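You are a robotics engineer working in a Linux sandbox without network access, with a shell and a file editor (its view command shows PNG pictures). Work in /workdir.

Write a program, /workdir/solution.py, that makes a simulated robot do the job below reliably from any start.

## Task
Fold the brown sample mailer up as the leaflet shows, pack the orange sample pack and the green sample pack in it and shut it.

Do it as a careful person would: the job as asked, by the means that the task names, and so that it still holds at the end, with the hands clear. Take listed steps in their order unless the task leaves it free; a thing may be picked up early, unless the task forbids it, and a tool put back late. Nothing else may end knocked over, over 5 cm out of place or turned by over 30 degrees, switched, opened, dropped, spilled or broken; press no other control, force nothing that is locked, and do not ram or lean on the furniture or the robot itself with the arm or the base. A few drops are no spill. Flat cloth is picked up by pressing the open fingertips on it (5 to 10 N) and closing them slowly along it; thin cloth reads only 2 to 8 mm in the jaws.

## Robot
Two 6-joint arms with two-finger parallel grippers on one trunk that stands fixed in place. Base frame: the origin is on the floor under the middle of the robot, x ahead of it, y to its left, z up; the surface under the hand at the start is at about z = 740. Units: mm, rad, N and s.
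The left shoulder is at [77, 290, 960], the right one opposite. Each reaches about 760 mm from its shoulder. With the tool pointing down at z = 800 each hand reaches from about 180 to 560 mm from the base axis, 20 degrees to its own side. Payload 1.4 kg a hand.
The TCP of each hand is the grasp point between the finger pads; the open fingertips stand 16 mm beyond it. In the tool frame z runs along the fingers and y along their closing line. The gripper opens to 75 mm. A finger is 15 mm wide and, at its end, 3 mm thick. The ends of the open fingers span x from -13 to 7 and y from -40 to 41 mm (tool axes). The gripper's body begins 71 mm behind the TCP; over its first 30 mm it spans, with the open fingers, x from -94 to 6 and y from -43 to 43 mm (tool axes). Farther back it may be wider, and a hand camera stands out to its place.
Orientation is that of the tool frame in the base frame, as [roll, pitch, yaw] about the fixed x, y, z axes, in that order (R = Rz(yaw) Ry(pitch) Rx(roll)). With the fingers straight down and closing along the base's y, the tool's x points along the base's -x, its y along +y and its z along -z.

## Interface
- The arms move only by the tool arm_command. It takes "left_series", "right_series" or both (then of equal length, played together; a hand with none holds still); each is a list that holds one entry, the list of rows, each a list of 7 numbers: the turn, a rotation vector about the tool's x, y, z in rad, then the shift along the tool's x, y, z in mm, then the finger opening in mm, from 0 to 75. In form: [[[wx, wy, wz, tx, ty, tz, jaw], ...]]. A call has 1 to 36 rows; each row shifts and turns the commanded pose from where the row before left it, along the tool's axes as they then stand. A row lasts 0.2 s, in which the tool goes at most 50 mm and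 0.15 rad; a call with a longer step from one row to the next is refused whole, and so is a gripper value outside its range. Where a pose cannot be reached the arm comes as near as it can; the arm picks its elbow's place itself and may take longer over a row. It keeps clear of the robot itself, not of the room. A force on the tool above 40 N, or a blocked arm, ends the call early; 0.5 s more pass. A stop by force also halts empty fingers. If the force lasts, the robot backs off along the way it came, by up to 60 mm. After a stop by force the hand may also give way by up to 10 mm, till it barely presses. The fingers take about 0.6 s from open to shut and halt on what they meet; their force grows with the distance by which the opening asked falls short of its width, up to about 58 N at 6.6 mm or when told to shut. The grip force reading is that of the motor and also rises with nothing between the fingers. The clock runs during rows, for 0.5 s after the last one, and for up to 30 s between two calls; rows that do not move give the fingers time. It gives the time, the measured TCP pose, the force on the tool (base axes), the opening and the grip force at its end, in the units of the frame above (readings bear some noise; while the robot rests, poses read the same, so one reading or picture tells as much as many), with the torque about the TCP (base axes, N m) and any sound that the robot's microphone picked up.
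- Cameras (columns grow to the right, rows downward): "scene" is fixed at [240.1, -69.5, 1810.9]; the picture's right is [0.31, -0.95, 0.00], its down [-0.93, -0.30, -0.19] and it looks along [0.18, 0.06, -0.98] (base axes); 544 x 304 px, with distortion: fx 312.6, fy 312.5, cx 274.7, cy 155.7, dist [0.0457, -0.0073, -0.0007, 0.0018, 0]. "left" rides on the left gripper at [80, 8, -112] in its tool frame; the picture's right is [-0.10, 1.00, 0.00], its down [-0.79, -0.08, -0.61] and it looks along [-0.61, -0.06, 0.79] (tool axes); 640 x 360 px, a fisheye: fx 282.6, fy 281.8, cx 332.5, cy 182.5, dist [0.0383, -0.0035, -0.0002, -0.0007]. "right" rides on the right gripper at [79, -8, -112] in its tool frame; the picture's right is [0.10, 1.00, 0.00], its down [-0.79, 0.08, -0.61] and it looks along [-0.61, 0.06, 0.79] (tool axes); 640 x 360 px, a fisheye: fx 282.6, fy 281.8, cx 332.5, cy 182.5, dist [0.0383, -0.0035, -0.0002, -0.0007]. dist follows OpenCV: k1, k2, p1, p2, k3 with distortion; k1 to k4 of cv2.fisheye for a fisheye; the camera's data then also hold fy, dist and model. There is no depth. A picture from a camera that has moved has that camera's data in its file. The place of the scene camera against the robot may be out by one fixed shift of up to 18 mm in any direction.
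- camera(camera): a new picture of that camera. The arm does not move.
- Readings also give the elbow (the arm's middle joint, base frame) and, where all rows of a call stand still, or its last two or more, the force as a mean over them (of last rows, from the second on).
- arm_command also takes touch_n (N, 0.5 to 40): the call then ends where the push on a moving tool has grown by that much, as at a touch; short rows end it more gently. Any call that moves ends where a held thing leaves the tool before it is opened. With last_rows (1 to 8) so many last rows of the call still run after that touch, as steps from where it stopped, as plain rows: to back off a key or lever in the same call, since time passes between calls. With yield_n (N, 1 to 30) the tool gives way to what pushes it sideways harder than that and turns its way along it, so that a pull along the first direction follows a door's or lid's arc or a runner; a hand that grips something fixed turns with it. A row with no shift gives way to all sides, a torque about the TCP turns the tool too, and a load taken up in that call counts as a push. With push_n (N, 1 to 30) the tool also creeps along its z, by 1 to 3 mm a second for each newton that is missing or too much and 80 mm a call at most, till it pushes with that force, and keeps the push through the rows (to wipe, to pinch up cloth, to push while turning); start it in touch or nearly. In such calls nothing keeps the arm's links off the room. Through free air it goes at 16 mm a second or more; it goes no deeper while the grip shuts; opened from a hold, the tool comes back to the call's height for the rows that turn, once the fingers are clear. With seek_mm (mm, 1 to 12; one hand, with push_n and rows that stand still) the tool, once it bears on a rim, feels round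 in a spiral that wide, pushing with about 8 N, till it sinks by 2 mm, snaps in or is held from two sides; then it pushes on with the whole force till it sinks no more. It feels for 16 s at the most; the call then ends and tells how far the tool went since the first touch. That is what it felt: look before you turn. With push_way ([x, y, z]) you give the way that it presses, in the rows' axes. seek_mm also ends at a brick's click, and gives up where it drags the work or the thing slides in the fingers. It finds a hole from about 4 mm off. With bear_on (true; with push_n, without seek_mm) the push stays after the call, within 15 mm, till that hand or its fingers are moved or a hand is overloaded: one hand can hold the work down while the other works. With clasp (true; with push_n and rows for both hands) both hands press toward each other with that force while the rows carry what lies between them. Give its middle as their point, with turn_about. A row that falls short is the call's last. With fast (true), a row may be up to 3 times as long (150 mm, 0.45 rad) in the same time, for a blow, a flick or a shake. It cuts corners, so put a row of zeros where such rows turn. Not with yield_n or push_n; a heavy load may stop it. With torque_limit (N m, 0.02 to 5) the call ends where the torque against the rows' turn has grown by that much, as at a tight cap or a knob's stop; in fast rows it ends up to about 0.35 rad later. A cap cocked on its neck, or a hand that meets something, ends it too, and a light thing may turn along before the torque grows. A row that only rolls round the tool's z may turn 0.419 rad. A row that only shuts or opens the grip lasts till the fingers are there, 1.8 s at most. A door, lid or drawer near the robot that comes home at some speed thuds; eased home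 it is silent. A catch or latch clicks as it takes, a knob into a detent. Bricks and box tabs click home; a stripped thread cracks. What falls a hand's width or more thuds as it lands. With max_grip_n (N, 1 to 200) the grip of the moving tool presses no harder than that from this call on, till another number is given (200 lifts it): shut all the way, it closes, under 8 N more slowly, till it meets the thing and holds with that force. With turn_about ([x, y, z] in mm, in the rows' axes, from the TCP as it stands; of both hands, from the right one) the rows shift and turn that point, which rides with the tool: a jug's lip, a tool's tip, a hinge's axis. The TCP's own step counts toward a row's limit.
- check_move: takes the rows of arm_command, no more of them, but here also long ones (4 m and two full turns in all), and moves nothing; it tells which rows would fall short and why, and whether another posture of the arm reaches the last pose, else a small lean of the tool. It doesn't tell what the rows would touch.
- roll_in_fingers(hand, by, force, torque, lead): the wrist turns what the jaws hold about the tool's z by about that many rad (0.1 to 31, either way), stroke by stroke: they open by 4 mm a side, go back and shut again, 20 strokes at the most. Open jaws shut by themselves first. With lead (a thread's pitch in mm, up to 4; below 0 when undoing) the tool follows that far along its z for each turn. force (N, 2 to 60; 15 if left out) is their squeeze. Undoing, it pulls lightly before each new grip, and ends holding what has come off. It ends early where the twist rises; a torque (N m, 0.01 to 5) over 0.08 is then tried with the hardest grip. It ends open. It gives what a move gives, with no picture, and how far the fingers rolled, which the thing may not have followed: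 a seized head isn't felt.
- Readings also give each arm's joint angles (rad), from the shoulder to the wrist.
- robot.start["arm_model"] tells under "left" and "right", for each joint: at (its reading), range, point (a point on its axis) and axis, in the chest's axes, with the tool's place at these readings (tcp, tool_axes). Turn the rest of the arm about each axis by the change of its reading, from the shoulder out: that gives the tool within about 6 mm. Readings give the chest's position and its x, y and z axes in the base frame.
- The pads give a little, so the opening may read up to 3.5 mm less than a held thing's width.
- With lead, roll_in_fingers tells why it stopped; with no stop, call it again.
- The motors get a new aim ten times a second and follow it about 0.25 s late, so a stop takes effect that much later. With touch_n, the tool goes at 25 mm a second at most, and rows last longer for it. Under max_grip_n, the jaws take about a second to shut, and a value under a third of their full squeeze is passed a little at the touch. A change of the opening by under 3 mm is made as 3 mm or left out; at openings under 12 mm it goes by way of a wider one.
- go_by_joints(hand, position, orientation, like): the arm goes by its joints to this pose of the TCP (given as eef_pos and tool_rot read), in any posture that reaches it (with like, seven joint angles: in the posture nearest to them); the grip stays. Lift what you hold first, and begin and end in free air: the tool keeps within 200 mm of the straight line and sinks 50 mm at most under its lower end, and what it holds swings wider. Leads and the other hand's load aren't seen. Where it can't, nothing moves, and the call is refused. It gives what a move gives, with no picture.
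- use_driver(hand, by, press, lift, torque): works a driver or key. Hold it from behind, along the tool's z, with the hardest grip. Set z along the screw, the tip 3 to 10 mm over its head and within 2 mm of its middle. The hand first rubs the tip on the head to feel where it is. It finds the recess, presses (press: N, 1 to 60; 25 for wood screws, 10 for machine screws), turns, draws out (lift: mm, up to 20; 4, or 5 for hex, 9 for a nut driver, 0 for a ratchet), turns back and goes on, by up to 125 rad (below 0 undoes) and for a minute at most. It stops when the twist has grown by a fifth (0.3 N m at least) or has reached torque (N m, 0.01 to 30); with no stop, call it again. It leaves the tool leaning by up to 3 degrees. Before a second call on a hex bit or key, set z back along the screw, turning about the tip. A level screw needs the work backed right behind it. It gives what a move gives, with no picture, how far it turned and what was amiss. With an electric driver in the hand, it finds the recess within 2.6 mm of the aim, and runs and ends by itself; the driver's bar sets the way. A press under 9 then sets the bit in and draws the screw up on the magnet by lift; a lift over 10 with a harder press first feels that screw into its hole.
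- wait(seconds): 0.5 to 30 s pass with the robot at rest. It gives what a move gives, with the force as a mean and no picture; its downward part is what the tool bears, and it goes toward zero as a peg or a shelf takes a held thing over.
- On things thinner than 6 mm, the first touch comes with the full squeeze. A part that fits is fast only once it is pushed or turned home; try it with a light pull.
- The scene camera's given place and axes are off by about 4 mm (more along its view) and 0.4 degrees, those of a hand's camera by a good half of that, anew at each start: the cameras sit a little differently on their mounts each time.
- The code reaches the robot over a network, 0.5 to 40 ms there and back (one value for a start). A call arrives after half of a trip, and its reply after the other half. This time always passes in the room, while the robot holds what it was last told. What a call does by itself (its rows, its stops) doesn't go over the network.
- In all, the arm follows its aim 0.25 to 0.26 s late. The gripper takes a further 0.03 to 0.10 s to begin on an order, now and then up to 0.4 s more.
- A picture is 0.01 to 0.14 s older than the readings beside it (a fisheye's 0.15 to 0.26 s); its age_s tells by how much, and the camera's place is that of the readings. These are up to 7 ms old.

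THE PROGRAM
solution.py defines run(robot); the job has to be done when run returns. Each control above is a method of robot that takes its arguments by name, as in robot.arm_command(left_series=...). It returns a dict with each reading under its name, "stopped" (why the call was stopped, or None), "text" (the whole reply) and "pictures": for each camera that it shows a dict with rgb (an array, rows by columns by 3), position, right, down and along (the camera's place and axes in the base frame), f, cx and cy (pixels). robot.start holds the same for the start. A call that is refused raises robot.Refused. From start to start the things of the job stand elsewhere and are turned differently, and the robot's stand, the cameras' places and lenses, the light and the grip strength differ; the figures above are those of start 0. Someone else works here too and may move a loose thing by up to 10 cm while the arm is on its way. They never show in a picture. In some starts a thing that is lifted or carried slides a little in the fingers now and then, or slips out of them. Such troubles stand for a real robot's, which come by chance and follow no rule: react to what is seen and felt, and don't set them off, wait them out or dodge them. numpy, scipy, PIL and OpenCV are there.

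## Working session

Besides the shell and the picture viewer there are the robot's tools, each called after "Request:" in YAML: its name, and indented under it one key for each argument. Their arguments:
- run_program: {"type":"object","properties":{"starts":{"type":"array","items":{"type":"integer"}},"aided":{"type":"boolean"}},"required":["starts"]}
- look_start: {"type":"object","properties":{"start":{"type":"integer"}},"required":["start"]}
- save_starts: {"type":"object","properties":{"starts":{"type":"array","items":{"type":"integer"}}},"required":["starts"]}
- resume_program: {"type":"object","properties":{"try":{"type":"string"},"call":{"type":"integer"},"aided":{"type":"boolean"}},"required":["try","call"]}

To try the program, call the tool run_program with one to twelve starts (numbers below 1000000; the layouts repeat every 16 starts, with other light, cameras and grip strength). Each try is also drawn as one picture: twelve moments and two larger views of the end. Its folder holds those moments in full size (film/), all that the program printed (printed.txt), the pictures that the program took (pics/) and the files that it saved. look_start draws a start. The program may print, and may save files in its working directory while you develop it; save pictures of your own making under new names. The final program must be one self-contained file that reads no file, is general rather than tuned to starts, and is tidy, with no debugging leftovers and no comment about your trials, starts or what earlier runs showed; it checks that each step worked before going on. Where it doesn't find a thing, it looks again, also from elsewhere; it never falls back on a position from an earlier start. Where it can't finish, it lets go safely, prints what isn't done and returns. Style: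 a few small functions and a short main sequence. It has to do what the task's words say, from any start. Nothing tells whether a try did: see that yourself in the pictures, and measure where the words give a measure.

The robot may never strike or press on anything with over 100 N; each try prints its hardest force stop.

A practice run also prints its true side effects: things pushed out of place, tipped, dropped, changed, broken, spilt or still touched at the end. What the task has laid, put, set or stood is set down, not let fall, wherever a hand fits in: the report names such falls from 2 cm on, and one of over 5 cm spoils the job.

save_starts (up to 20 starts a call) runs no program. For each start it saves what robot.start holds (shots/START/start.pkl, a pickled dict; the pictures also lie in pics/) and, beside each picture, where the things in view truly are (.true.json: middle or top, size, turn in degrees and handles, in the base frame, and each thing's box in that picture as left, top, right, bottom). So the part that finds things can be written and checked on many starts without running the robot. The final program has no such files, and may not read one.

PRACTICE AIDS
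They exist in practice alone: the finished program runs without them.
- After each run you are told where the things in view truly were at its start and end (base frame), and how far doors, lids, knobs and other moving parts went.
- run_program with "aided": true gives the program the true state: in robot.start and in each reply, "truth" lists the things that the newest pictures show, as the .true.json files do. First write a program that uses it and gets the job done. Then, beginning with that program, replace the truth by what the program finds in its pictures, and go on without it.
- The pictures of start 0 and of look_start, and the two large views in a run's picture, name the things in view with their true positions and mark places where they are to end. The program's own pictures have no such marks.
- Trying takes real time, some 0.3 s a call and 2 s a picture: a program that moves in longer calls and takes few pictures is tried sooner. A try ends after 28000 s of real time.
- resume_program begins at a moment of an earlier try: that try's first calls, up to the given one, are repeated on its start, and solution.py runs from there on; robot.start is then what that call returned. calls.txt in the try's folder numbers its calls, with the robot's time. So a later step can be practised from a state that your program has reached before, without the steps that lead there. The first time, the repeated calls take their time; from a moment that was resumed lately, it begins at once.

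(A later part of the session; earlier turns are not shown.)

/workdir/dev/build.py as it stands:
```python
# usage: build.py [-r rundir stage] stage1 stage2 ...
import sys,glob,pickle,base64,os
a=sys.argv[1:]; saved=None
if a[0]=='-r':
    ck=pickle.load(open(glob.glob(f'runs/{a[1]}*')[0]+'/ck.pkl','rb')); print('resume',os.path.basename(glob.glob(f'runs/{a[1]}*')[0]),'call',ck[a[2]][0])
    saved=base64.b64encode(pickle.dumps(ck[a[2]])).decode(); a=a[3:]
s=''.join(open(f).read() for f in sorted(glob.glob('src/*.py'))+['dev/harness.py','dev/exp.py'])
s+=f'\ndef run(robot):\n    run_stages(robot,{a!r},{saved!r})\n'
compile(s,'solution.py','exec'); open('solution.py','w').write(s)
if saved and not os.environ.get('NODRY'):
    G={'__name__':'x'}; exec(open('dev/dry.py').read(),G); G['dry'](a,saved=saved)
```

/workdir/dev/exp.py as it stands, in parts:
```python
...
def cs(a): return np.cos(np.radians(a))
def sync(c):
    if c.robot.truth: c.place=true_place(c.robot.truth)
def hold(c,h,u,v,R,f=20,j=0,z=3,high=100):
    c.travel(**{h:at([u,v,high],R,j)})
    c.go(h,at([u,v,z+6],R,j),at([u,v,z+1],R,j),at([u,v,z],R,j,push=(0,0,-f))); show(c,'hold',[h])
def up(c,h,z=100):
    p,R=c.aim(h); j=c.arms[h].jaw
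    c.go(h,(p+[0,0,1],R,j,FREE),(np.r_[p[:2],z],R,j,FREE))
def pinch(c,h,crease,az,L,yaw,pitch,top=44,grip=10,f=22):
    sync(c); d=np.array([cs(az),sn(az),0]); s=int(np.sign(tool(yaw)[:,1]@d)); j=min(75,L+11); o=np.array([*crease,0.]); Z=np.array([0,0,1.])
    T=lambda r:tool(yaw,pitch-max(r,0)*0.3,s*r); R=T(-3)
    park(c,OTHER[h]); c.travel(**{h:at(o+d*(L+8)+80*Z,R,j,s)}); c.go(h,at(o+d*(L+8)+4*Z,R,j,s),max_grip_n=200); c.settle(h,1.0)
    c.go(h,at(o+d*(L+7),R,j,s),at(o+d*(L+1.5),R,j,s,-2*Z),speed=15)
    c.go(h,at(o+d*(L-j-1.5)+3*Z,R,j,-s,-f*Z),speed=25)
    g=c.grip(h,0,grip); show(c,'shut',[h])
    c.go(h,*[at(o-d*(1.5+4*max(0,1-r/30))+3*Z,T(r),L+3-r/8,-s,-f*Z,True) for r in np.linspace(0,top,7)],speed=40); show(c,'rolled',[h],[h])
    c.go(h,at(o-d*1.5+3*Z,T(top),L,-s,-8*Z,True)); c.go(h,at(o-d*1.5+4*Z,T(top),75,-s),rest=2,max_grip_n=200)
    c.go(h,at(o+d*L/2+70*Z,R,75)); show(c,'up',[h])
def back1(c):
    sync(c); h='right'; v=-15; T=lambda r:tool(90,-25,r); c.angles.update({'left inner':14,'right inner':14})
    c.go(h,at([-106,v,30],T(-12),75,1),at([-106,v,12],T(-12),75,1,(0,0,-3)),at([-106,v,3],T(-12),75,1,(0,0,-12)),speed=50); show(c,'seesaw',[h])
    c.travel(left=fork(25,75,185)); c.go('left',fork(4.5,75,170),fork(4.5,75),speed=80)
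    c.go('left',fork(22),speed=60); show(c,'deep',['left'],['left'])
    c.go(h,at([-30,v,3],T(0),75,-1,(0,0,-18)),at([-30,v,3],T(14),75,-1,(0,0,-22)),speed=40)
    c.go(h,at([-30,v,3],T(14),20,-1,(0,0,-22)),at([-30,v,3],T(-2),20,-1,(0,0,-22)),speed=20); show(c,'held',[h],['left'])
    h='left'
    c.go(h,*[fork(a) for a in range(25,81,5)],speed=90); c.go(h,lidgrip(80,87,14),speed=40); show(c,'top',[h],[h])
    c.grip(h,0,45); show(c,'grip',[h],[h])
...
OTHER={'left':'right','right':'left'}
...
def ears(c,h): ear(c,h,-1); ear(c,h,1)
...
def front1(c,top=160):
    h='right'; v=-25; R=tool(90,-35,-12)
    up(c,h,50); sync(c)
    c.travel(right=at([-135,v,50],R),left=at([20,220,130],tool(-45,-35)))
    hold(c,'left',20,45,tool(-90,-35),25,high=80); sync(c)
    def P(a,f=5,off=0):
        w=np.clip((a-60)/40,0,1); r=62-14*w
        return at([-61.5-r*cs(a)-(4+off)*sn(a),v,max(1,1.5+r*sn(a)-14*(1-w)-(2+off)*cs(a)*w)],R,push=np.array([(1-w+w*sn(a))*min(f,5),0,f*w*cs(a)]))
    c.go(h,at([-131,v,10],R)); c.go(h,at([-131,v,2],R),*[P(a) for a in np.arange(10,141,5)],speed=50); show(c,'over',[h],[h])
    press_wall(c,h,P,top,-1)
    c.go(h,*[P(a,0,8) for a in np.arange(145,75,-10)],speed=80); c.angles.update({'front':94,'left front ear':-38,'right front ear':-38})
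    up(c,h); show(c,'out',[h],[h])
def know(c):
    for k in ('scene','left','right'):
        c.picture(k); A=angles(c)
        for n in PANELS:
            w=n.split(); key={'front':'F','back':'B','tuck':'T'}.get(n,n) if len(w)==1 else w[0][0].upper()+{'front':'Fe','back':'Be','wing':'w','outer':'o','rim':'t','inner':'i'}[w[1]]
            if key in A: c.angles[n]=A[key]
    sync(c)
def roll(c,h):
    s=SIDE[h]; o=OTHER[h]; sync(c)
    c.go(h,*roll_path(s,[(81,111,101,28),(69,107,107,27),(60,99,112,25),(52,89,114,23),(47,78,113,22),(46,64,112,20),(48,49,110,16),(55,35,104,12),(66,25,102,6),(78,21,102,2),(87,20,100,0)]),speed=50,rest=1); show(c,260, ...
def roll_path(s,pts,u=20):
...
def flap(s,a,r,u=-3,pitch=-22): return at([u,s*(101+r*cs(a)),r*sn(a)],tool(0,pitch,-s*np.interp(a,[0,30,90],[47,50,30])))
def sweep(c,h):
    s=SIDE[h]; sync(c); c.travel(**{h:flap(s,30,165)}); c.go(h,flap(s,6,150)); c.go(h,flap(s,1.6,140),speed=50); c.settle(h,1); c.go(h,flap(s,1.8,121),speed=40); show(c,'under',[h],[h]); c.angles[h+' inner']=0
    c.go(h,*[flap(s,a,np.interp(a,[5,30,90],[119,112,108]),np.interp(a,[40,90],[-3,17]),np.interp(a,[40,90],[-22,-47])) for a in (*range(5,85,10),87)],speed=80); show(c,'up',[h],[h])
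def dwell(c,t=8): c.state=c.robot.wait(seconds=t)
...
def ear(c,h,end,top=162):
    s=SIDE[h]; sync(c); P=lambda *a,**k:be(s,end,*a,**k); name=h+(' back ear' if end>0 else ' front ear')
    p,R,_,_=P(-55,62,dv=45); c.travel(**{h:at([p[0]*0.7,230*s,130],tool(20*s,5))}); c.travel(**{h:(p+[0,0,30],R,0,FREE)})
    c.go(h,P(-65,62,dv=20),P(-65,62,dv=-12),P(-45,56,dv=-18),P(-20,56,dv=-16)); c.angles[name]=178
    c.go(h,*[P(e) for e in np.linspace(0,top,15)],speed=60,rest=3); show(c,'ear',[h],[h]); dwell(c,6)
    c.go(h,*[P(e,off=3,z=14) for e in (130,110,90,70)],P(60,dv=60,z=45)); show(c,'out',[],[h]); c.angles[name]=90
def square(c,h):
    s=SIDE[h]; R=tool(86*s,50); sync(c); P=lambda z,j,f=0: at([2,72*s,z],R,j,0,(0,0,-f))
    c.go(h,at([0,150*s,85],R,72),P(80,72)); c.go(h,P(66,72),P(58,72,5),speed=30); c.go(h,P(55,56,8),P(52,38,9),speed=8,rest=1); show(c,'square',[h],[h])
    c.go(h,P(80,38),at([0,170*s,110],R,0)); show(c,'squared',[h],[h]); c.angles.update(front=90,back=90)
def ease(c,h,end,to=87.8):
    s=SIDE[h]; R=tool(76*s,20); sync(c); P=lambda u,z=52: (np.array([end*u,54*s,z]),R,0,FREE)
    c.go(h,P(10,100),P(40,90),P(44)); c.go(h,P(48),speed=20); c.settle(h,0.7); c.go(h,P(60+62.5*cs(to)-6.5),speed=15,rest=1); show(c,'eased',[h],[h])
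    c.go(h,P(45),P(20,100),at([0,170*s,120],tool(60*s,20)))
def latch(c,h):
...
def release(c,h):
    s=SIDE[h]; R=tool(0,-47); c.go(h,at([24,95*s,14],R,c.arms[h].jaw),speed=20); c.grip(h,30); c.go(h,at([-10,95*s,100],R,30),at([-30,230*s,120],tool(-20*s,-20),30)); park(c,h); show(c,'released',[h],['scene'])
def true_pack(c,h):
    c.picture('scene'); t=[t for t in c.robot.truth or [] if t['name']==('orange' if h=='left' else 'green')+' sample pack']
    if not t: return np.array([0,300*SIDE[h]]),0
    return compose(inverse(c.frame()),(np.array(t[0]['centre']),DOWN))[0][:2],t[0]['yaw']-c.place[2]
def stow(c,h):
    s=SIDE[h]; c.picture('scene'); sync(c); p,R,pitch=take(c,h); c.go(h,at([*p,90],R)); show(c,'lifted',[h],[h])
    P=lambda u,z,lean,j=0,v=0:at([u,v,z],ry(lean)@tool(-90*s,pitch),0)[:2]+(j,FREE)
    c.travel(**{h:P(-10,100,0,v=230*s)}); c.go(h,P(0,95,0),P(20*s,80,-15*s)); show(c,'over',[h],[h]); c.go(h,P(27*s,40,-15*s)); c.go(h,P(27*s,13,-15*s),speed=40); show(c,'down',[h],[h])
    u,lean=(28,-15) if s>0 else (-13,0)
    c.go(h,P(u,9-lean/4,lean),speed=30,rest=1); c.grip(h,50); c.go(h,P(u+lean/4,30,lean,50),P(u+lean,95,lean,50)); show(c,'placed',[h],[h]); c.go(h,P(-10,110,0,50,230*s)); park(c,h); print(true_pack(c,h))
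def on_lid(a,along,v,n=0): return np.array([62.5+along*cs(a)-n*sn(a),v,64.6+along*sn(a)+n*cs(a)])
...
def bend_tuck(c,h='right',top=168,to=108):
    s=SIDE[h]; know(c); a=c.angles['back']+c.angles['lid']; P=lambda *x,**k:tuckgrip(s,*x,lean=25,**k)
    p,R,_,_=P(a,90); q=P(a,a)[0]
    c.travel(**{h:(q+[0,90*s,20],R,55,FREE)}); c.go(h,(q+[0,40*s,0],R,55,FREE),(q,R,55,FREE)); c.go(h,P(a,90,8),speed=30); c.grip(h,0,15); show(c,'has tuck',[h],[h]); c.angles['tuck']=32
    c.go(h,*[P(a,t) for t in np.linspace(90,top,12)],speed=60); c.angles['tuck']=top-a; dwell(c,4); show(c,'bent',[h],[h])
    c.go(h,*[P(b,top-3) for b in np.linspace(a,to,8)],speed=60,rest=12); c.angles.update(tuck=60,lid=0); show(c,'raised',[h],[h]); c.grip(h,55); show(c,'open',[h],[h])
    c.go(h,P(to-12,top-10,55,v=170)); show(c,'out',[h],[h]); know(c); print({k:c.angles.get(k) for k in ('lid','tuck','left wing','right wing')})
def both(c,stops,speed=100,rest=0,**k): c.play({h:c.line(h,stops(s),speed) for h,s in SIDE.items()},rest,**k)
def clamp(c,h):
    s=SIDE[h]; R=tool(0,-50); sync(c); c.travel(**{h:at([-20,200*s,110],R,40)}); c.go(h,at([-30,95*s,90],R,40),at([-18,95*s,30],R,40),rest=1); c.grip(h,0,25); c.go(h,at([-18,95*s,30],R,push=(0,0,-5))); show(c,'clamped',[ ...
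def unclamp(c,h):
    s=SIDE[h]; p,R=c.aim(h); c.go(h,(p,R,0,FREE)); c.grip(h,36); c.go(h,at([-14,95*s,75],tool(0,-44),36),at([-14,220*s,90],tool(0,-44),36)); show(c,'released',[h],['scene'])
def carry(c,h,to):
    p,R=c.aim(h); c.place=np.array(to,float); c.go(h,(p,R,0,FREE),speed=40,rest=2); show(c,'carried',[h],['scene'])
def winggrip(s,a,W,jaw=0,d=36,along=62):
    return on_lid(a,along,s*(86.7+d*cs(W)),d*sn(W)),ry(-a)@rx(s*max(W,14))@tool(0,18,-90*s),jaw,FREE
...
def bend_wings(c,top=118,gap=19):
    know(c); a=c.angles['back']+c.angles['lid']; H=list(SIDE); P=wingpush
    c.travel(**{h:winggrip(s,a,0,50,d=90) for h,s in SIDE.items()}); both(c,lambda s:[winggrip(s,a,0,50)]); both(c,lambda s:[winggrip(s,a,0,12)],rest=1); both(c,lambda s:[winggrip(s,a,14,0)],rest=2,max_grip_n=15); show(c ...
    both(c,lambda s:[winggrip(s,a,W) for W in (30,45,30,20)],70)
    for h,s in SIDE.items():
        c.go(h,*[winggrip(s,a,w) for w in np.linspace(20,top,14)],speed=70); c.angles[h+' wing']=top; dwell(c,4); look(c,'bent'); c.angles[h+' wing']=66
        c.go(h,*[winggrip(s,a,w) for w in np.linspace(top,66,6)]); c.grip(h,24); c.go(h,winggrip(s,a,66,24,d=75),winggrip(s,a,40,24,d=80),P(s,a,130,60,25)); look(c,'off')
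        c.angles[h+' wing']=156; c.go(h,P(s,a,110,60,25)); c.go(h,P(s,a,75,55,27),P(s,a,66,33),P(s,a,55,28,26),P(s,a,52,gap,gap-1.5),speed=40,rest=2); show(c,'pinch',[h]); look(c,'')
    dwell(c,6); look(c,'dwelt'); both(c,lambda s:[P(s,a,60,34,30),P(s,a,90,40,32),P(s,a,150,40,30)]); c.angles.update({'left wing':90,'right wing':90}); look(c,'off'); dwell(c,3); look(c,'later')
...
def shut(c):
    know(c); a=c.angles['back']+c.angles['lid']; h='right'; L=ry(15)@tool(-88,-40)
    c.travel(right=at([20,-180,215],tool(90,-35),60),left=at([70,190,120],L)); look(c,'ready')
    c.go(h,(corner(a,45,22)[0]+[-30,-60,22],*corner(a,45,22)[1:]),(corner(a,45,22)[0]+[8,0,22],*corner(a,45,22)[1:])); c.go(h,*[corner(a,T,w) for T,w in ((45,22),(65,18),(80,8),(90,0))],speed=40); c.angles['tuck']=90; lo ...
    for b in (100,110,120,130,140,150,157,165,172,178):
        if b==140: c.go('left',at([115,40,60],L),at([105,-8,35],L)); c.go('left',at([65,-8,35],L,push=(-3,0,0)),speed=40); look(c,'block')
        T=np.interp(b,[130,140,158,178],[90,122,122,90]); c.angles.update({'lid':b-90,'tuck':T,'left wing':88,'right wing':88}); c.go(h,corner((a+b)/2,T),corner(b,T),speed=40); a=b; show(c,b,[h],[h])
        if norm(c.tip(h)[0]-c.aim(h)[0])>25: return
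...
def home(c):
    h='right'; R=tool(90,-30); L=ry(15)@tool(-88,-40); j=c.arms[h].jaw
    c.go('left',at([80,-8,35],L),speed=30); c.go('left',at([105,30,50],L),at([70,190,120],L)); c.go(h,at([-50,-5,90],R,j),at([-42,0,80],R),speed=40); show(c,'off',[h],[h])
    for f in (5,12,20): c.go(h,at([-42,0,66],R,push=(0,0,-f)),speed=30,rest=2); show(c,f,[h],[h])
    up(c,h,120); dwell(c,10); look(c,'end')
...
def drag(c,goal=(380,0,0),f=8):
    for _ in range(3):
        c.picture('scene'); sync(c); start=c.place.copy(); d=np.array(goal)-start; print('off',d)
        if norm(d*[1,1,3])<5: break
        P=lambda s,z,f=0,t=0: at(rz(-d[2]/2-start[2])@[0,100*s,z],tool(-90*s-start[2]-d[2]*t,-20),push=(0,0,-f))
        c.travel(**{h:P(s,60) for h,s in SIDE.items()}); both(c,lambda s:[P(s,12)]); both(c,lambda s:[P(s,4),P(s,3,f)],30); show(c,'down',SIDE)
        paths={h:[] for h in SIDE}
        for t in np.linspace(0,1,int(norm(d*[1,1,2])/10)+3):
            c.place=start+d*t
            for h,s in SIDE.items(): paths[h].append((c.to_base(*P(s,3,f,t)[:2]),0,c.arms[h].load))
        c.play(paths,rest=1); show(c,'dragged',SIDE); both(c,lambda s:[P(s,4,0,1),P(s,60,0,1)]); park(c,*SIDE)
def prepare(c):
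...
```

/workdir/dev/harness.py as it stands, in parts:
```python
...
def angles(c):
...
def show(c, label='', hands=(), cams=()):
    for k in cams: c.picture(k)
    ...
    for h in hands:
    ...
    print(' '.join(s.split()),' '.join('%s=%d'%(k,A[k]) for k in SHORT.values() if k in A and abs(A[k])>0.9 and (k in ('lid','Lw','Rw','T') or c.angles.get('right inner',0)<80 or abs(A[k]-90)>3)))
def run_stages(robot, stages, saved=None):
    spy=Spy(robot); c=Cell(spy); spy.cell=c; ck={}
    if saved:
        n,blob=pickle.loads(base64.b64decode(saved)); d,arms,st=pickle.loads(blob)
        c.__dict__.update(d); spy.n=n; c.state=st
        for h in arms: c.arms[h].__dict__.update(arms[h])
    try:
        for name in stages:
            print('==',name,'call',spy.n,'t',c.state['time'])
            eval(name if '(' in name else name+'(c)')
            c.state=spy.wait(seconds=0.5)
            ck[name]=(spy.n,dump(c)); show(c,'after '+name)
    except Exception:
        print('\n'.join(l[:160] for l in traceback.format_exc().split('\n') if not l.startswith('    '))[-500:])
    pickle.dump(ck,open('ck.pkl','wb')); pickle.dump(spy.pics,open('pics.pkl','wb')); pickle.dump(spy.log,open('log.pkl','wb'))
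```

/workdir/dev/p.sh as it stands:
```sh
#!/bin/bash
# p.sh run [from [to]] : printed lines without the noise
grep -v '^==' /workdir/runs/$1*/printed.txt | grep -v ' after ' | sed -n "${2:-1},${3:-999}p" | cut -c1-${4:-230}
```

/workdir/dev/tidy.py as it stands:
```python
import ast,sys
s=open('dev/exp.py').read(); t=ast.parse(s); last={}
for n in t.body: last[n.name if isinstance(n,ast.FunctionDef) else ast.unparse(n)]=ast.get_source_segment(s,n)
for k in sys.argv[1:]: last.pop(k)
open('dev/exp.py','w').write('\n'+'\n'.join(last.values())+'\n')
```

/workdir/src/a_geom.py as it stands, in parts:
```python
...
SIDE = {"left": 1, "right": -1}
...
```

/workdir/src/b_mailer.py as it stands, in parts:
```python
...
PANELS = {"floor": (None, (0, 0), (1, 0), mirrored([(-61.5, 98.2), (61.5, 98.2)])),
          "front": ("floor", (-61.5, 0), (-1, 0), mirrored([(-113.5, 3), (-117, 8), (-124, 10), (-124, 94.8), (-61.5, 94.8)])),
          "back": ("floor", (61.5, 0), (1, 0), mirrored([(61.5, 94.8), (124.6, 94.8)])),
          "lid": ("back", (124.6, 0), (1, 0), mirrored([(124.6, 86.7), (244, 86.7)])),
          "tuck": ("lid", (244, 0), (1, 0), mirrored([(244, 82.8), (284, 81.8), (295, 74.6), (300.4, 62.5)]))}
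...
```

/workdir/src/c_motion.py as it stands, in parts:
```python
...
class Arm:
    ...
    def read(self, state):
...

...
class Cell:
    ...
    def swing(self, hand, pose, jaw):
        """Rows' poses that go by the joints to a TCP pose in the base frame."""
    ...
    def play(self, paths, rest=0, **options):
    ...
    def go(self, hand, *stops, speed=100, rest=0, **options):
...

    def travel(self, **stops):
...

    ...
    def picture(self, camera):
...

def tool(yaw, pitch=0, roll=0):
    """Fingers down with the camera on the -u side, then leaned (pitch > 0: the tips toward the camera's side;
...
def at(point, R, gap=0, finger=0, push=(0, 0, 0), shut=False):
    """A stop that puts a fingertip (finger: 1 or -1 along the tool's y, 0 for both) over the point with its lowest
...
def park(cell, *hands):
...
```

Request:
resume_program:
  try: "095_start15"
  call: 366
  aided: true

```text
start 15: the program ran to its end; ended at 695 s after 104 calls; force stops 0; side effects: none; picture: runs/097_start15/film.png
truly, at the start (base frame, mm): brown sample mailer middle [391.0, 93.0, 741.0], turned -108.0 degrees; orange sample pack middle [458.0, 483.0, 749.0], turned 11.0 degrees; brown sample mailer inside top [394.0, 92.0, 743.0], turned -108.0 degrees; green sample pack middle [363.0, -279.0, 749.0], turned 155.0 degrees; brown sample mailer right inner wall middle [331.0, -96.0, 741.0], turned to 0.0 degrees (shut 90.0, open 0.0); brown sample mailer right wall top middle [341.0, -64.0, 741.0], turned to 0.0 degrees (shut 90.0, open 0.0); brown sample mailer right outer wall middle [352.0, -31.0, 741.0], turned to 0.0 degrees (shut 90.0, open 0.0); brown sample mailer left front ear middle [340.0, 238.0, 741.0], turned to -0.0 degrees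 (shut 90.0, open 0.0); brown sample mailer right front ear middle [266.0, 4.0, 741.0], turned to -0.0 degrees (shut 90.0, open 0.0); brown sample mailer right back ear middle [441.0, -51.0, 741.0], turned to 0.0 degrees (shut 90.0, open 0.0); brown sample mailer left outer wall middle [430.0, 217.0, 741.0], turned to 0.0 degrees (shut 90.0, open 0.0); brown sample mailer front wall middle [302.0, 121.0, 741.0], turned to 0.0 degrees (shut 90.0, open 0.0); brown sample mailer left wall top middle [440.0, 251.0, 741.0], turned to 0.0 degrees (shut 90.0, open 0.0); brown sample mailer left inner wall middle [451.0, 283.0, 741.0], turned to 0.0 degrees (shut 90.0, open 0.0); brown sample mailer right lid wing middle [534.0, -68.0, 741.0], turned to 0.0 degrees (shut 90.0, open 0.0); brown sample mailer left back ear middle [515.0, 183.0, 741.0], turned to 0.0 degrees (shut 90.0, open 0.0)
truly, at the end (base frame, mm): brown sample mailer middle [391.0, 14.0, 741.0], turned -88.0 degrees; brown sample mailer lid middle [391.0, 14.0, 802.0], turned to 91.0 degrees (shut 90.0, open 0.0); brown sample mailer front wall middle [329.0, 12.0, 773.0], turned to 89.2 degrees (shut 90.0, open 0.0); brown sample mailer tuck flap middle [332.0, 12.0, 772.0], turned to 88.6 degrees (shut 90.0, open 0.0); brown sample mailer right wall top middle [394.0, -81.0, 805.0], turned to 87.8 degrees (shut 90.0, open 0.0); brown sample mailer right lid wing middle [394.0, -73.0, 779.0], turned to 89.7 degrees (shut 90.0, open 0.0); brown sample mailer right front ear middle [360.0, -82.0, 772.0], turned to 89.5 degrees (shut 90.0, open 0.0); brown sample mailer right inner wall middle [394.0, -77.0, 774.0], turned to 91.5 degrees (shut 90.0, open 0.0); brown sample mailer right outer wall middle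 [395.0, -85.0, 773.0], turned to 89.6 degrees (shut 90.0, open 0.0); brown sample mailer left wall top middle [387.0, 109.0, 805.0], turned to 86.9 degrees (shut 90.0, open 0.0); brown sample mailer back wall middle [452.0, 16.0, 773.0], turned to 91.2 degrees (shut 90.0, open 0.0); brown sample mailer left lid wing middle [388.0, 99.0, 779.0], turned to 93.7 degrees (shut 90.0, open 0.0); brown sample mailer left outer wall middle [387.0, 112.0, 773.0], turned to 89.6 degrees (shut 90.0, open 0.0); brown sample mailer left inner wall middle [388.0, 105.0, 774.0], turned to 92.5 degrees (shut 90.0, open 0.0); mailer leaflet middle [860.0, 96.0, 873.0], turned -102.0 degrees
truly, parts that move: brown sample mailer right inner wall turns from 90 (shut) to 0 (open) degrees: 0 at the start, 0 to 91.5 on the way, 91.5 at the end; brown sample mailer right wall top turns from 90 (shut) to 0 (open) degrees: 0 at the start, 0 to 88 on the way, 87.8 at the end; brown sample mailer right outer wall turns from 90 (shut) to 0 (open) degrees: 0 at the start, 0 to 89.6 on the way, 89.6 at the end; brown sample mailer left front ear turns from 90 (shut) to 0 (open) degrees: -0 at the start, -0 to 89.5 on the way, 89.5 at the end; brown sample mailer right front ear turns from 90 (shut) to 0 (open) degrees: -0 at the start, -0 to 89.5 on the way, 89.5 at the end; brown sample mailer right back ear turns from 90 (shut) to 0 (open) degrees: 0 at the start, 0 to 89.6 on the way, 89.6 at the end; brown sample mailer left outer wall turns from 90 (shut) to 0 (open) degrees: 0 at the start, 0 to 89.6 on the way, 89.6 at the end; brown sample mailer front wall turns from 90 (shut) to 0 (open) degrees: 0 at the start, 0 to 89.5 on the way, 89.2 at the end
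 g19/1 |box [ 5.8 0.5 -0.4] z1 t0| Lt=86 lid=1 Lw=156 Rw=152 T=57
409 : |box [ 6. 0.5 -0.4] z0 t0| Lt=86 lid=1 Lw=156 Rw=152 T=57
412 dwelt: |box [ 6.5 0.4 -0.2] z0 t0| Lt=86 lid=1 Lw=156 Rw=152 T=57
415 off: |box [9.8 2.5 0.7] z0 t0| Lt=86 Lw=93 Rw=89 T=57
418 later: |box [9.8 2.5 0.6] z0 t0| Lt=86 Lw=93 Rw=89 T=57
419 after bend_wings: |box [9.8 2.5 0.6] z0 t0| Lt=86 Lw=93 Rw=89 T=57
== shut call 419 t 641.3
425 ready: |box [-0.1 -0.1 -0.1] z0 t0| Lt=86 Lw=93 Rw=89 T=57
429 on: |box [ 0.7 0.9 -0.3] z0 t0| Lt=86 lid=6 Lw=93 Rw=89 T=79
431 100: R[ 29.5 -4. 173.9] e[1. 1. 0.6] f[-3 -1 0] g44/0 |box [3.4 3.4 0.1] z0 t0| Lt=86 lid=15 Lw=93 Rw=89 T=78
433 110: R[ 4.8 -8.1 161.2] e[-5.1 -3.1 -1.6] f[6 1 2] g47/0 |box [3.4 3.4 0.1] z0 t0| Lt=86 lid=25 Lw=93 Rw=89 T=81
435 120: R[ -9.1 -7.3 147.8] e[-3. -2.3 -2.5] f[4 1 1] g50/1 |box [4.9 4.1 0.1] z0 t0| Lt=86 lid=34 Lw=93 Rw=89 T=83
437 130: R[-19.2 -6.7 133.8] e[-0.9 -1.7 -2.8] f[3 1 2] g50/0 |box [ 6.4 4.9 -0.1] z0 t0| Lt=86 lid=43 Lw=93 Rw=89 T=84
441 block: |box [-1.1 5.6 0.6] z0 t0| Lt=86 lid=39 Lw=93 Rw=89 T=97
443 140: R[-31.9 -8.5 105.2] e[-12.9 -3.5 -11.5] f[-2 0 2] g36/1 |box [-3.2 4.8 0.8] z1 t0| Lt=86 lid=59 Lw=93 Rw=89 T=117
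445 150: R[-34.6 -7.7 89.6] e[ -9.3 -2.7 -12. ] f[-4 -2 4] g36/2 |box [-2.4 5.4 1. ] z0 t0| Lt=86 lid=66 Lw=93 Rw=89 T=119
447 157: R[-31.1 -5.1 87.9] e[-1.8 -0.1 -6. ] f[-6 -4 4] g35/3 |box [-0.6 6.9 0.6] z0 t0| Lt=86 lid=66 Lw=93 Rw=89 T=124
450 165: R[-34. -3. 85.6] e[1.2 2. 1.5] f[-1 0 0] g36/4 |box [-2.3 7.6 0.8] z0 t0| Lt=86 lid=69 Lw=93 Rw=89 T=122
452 172: R[-34.4 0.1 83. ] e[4.3 5.1 5.9] f[-8 -5 9] g38/10 |box [-1.6 10.4 0.1] z1 t0| Lt=86 lid=72 Lw=93 Rw=89 T=121
454 178: R[-37. 1.7 78.1] e[2.9 6.7 7.2] f[-3 -1 6] g39/9 |box [ 1.7 11.4 0.3] z0 t0| Lt=86 lid=79 Lw=93 Rw=89 T=103
455 after shut: |box [ 1.7 11.4 0.3] z0 t0| Lt=86 lid=79 Lw=93 Rw=89 T=102
== home call 455 t 671.1
459 off: R[-39.1 2. 84.1] e[2.9 2. 0.8] f[-4 -3 2] g0/43 |box [ 4.7 11.4 0.2] z0 t0| Lt=86 lid=80 Lw=93 Rw=89 T=98
461 5: R[-42.6 -2.5 64. ] e[-0.6 -2.5 -5.2] f[1 1 3] g0/43 |box [2.3 8.4 0.4] z0 t0| Lt=86 lid=90 Lw=93 Rw=89 T=89
463 12: R[-43.2 -4.2 61.6] e[-1.2 -4.2 -7.6] f[ 1 0 14] g0/44 |box [1.9 8.4 0.5] z0 t0| Lt=86 lid=91 Lw=93 Rw=89 T=88
465 20: R[-45.3 -7.2 58.6] e[ -3.3 -7.2 -10.7] f[ 0 0 23] g0/43 |box [1.9 8.4 0.5] z0 t0| Lt=86 lid=91 Lw=93 Rw=89 T=88
469 end: |box [1.9 8.4 0.5] z0 t0| Lt=86 lid=91 Lw=93 Rw=89 T=88
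470 after home: |box [1.9 8.4 0.5] z0 t0| Lt=86 lid=91 Lw=93 Rw=89 T=88
```

```bash
cd /workdir && for r in 046 069 070 073 075 078; do grep -h " after " runs/$r*/printed.txt | cut -c1-170; done; dev/p.sh 075 1 4 220; dev/p.sh 078 1 2 220
```

```text
65 after inner_pinches: |box [ 2.2 3. -1.1] z1 t0| Li=13 Ri=13
81 after front0: |box [-0.2 0.2 -0. ] z1 t0| Li=13 Ri=13 F=20
96 after back1: |box [ 0.5 -2.8 -0.4] z0 t0| F=13 B=38 lid=1 Lw=18
110 after back2: |box [-11.5 5.5 4.3] z1 t0| Rt=1 Ri=13 F=13 B=67 RFe=1 LBe=-1 lid=5 Lw=15
120 after front1: |box [0.5 0. 0. ] z0 t0| Li=13 F=70 B=67 LBe=-1 lid=5 Lw=15
133 after ears(c,'left'): |box [0. 0. 0.] z0 t0| Li=13 Rt=1 F=64 B=60 LFe=72 LBe=68 Lw=14
146 after ears(c,'right'): |box [0. 0. 0.] z0 t0| Rt=1 Ri=13 F=65 B=55 LFe=71 RFe=70 LBe=68 RBe=69
165 after creases: |box [ 2.8 -2. -1. ] z0 t0| Lo=48 Lt=1 Li=17 Ro=49 Rt=1 Ri=15 F=59 B=53 LFe=72 RFe=70 LBe=68 RBe=68
95 after back1: |box [-4. -0.2 0.7] z0 t0| F=11 B=75 lid=11 Lw=1
125 after back2: |box [-3. -1. 0.] z0 t0| Li=13 F=11 B=88 LBe=-40 RBe=-40 Lw=1
115 after back2: |box [-2.5 -1.2 -0.2] z0 t0| Li=13 F=11 B=90 LBe=-45 RBe=-45 Lw=1
139 after front1: |box [0. 0. 0.] z0 t0| Li=13 F=93 B=90 LFe=-37 RFe=-37 LBe=-45 RBe=-45 lid=-37 Lw=1
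<run_path>.Failed: a move was stopped: stopped in row 9 (right hand): the force on the tool passed its limit at 51 N (the readings are from after the stop); the commanded
156 after ears(c,'right'): |box [0. 0. 0.] z0 t0| Ri=13 F=86 B=82 LFe=-37 RFe=93 LBe=-45 RBe=92
161 after anchor(c,'right'): |box [0. 0. 0.] z0 t0| Li=13 Ri=13 F=86 B=82 RFe=93 RBe=92 lid=-38
178 after ears(c,'left'): |box [ 0.2 0. -0.2] z0 t0| Li=13 F=87 B=79 LFe=95 RFe=93 LBe=89 RBe=92 Lw=1
182 after know: |box [0. 0. 0.] z0 t0| Li=13 F=87 B=79 LFe=95 RFe=93 LBe=89 RBe=92 lid=-38 Lw=1
189 after square(c,'left'): |box [0. 0. 0.] z0 t0| Li=13 F=92 B=86 LFe=95 RFe=93 LBe=89 RBe=92 lid=-40 Lw=1
201 after sweep(c,'left'): |box [ 0.5 -0.2 -0.2] z0 t0| Lo=72 Lt=7 Li=27 F=92 B=86 LFe=95 RFe=93 LBe=89 RBe=92 Lw=1
213 after roll(c,'left'): |box [0.2 0. 0.2] z0 t0| Lo=90 Lt=69 Li=110 F=91 B=86 LFe=89 RFe=93 LBe=89 RBe=92 Lw=1
218 after letgo(c,'left'): |box [0.2 0. 0.2] z0 t0| Lo=88 Lt=60 Li=100 F=91 B=86 LFe=89 RFe=93 LBe=89 RBe=92 Lw=1
214 after roll(c,'left'): |box [0. 0. 0.] z0 t0| Lo=90 Lt=41 Li=128 F=88 B=86 LFe=90 RFe=93 LBe=90 RBe=92 lid=-40 Lw=1
232 after latch(c,'left'): |box [ 0.2 0.2 -0. ] z0 t0| Lo=90 Lt=88 Li=91 F=88 B=87 LFe=90 RFe=93 LBe=90 RBe=92 lid=-40 Lw=1
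237 after letgo(c,'left'): |box [ 0.2 0.2 -0. ] z0 t0| Lo=89 Lt=89 Li=89 F=88 B=87 LFe=89 RFe=93 LBe=89 RBe=92 lid=-40 Lw=1
186 square: L[-4.9 72.2 56.5] e[-6.9 0.2 -0.5] f[-4 3 12] g38/1 |box [0. 0. 0.] z0 t0| Li=13 F=92 B=86 LFe=95 RFe=93 LBe=89 RBe=92 lid=-40 Lw=1
188 squared: L[ 3.2 172.7 115.8] e[3.2 2.7 0.8] f[-4 -1 1] g0/43 |box [0. 0. 0.] z0 t0| Li=13 F=92 B=86 LFe=95 RFe=93 LBe=89 RBe=92 lid=-40 Lw=1
197 under: L[ -5.6 230. 1.6] e[-2.6 17.2 -7.9] f[-1 13 2] g0/43 |box [0. 0. 0.] z0 t0| Lt=-2 Li=9 Ri=13 F=92 B=86 LFe=95 RFe=93 LBe=89 RBe=92 lid=-40
200 up: L[ 11.5 107.6 111. ] e[-4.3 0.9 -2.5] f[3 1 0] g0/43 |box [ 0.5 -0.2 -0.2] z0 t0| Lo=72 Lt=7 Li=28 F=92 B=86 LFe=95 RFe=93 LBe=89 RBe=92 Lw=1
213 260: L[26.7 90.4 31.6] e[ 6.7 -4.5 6.8] f[-4 3 7] g15/18 |box [0. 0. 0.] z0 t0| Lo=90 Lt=36 Li=130 F=88 B=86 LFe=90 RFe=93 LBe=90 RBe=92 lid=-40 Lw=1
216 loose: L[27.5 87.7 18.2] e[ 3.5 -3.8 4.2] f[0 0 8] g19/2 |box [ 0.2 0. -0. ] z0 t0| Lo=90 Lt=38 Li=128 F=88 B=87 LFe=90 RFe=93 LBe=90 RBe=92 lid=-40 Lw=1
```

```bash
cd /workdir && cp dev/exp.py dev/exp_v1.py && python3 - <<'EOF'
import re
s=open('dev/exp.py').read()
s=s.replace('look(c,','peek(c,')
s=s.replace("sync(c); d=np.array([cs(az)","d=np.array([cs(az)").replace("park(c,OTHER[h]); ","")
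s=s.replace("c.go(h,at(o+d*L/2+70*Z,R,75)); show(c,'up',[h])","c.go(h,at(o+d*L/2+70*Z,R,75)); show(c,'up',[h],[h]); look(c)")
s=s.replace("sync(c); h='right'; v=-15","h='right'; v=-15").replace("; c.angles.update({'left inner':14,'right inner':14})","")
s=s.replace("up(c,h,50); sync(c)","up(c,h,70); look(c)").replace("25,high=80); sync(c)","25,high=80)")
s=s.replace("c.travel(right=at([-135,v,50],R),left=","c.travel(right=at([-135,v,70],R),left=")
s=s.replace("s=SIDE[h]; o=OTHER[h]; sync(c)\n","s=SIDE[h]; o=OTHER[h]\n")
s=s.replace("s=SIDE[h]; sync(c); c.travel(**{h:flap(s,30,165)})","s=SIDE[h]; look(c,h); c.travel(**{h:flap(s,30,165)})")
s=s.replace("s=SIDE[h]; sync(c); P=lambda *a,**k:be","s=SIDE[h]; look(c,h); P=lambda *a,**k:be")
s=s.replace("R=tool(86*s,50); sync(c);","R=tool(86*s,50); c.travel(**{h:at([0,230*s,130],tool(20*s,5))}); c.travel(**{h:at([0,170*s,90],R,72)});")
s=s.replace("R=tool(76*s,20); sync(c);","R=tool(76*s,20); c.travel(**{h:at([0,230*s,130],tool(20*s,5))}); c.travel(**{h:at([0,170*s,110],R)});")
s=s.replace("c.picture('scene'); sync(c); start=","start=").replace("P(s,60,0,1)]); park(c,*SIDE)","P(s,60,0,1)]); look(c)")
s=s.replace("c.picture('scene'); sync(c); p,R,pitch","look(c); p,R,pitch").replace("park(c,h); print(true_pack(c,h))","watch(c,h); print(true_pack(c,h))")
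s=s.replace("park(c,h); show(c,'released'","watch(c,h); show(c,'released'").replace("R=tool(0,-50); sync(c);","R=tool(0,-50); look(c);").replace("show(c,'clamped',[h],['scene']); sync(c)","show(c,'clamped',[h],['scene'])")
s=s.replace("s=SIDE[h]; know(c); a=","s=SIDE[h]; look(c,h); a=").replace("; know(c); print({k:c.angles.get(k) for k in ('lid','tuck','left wing','right wing')})","")
s=s.replace("    know(c); a=","    look(c); a=").replace("[90,122,122,90]","[90,118,118,90]").replace("for f in (5,12,20)","for f in (5,10)").replace("dwell(c,10); peek(c,'end')","look(c)")
s=s.replace("c.travel(**{h:winggrip(s,a,0,50,d=90) for h,s in SIDE.items()}); both(c,lambda s:[winggrip(s,a,0,50)])","c.travel(**{h:winggrip(s,a,0,50,d=110) for h,s in SIDE.items()}); both(c,lambda s:[winggrip(s,a,0,50)])")
s+='''

def watch(c,*hands):
    c.play({h:c.swing(h,(np.array([400.0,227*SIDE[h],979]),tool(-90*SIDE[h],-28)),75) for h in hands},rest=2,max_grip_n=200)
def look(c,*hands):
    watch(c,*(hands or SIDE)); c.free=hands or tuple(SIDE); old=c.place; T={}
    if not c.robot.truth: return
    for k in ('left','right','scene'): c.picture(k); T.update({t['name']:t for t in c.robot.truth})
    c.free=None; c.robot.truth=list(T.values()); show(c,'LOOK'); A=angles(c)
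    for n in PANELS:
        w=n.split(); key={'front':'F','back':'B','tuck':'T'}.get(n,n) if len(w)==1 else w[0][0].upper()+{'front':'Fe','back':'Be','wing':'w','outer':'o','rim':'t','inner':'i'}[w[1]]
        if key in A: c.angles[n]=A[key]
    sync(c)
def anchor(c,h):
    s=SIDE[h]; o=OTHER[h]; up(c,o,110); look(c); hold(c,h,0,25*s,tool(-85*s,-30),22,high=100)
def true_up(c,h='left'):
    for _ in range(4):
        look(c,h); F,B=c.angles['front'],c.angles['back']
        if min(F,B)<85: square(c,h)
        elif max(F,B)>90.3: ease(c,h,1 if B>F else -1)
        else: return
def side(c,h): sweep(c,h); roll(c,h); latch(c,h)
def packs(c): release(c,'right'); release(c,'left'); stow(c,'left'); stow(c,'right')
def tuck(c): clamp(c,'left'); carry(c,'left',(388,5,-2)); bend_tuck(c); carry(c,'left',(376,0,-1)); unclamp(c,'left')
def earsR(c): ears(c,'right')
def earsL(c): anchor(c,'right'); ears(c,'left')
def sideL(c): side(c,'left')
def sideR(c): up(c,'right',110); side(c,'right')
'''
open('dev/exp.py','w').write(s)
h=open('dev/harness.py').read()
h=h.replace("def run_stages(robot, stages, saved=None):\n","def run_stages(robot, stages, saved=None):\n    import contextlib\n    with open('log.txt','w') as f, contextlib.redirect_stdout(f): run_stages_(robot,stages,saved)\n    print(open('log.txt').read()[-200:])\ndef run_stages_(robot, stages, saved=None):\n")
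open('dev/harness.py','w').write(h)
b=open('dev/build.py').read()
b=b.replace("s=''.join(","ALL='prepare drag inner_pinches front0 back1 back2 front1 earsR earsL true_up sideL sideR packs tuck bend_wings shut home'.split()\nif ':' in a[0]: i,j=a[0].split(':'); a=ALL[ALL.index(i or ALL[0]):ALL.index(j or ALL[-1])+1]+a[1:]\ns=''.join(").replace("if saved and not","if not").replace("G['dry'](a,saved=saved)","G['dry']([k for k in a if k!='prepare'],(380,0,0),saved)")
open('dev/build.py','w').write(b)
EOF
sed -i 's/printed.txt/log.txt/' dev/p.sh; python3 dev/tidy.py know away clear; grep -n "sync(c)" dev/exp.py | cut -c1-80; python3 dev/build.py : | grep -E "body|room|cam|arm|table|time" | sed -E 's/[lr]fin:[a-z ]*: -?[0-9]+,? ?//g' | cut -c1-150
```

```text
9:def sync(c):
214:    sync(c)
deep {table: -2}
over {body: 10}
under {arm: 9}
off {roomr: 4, }
time 623
```

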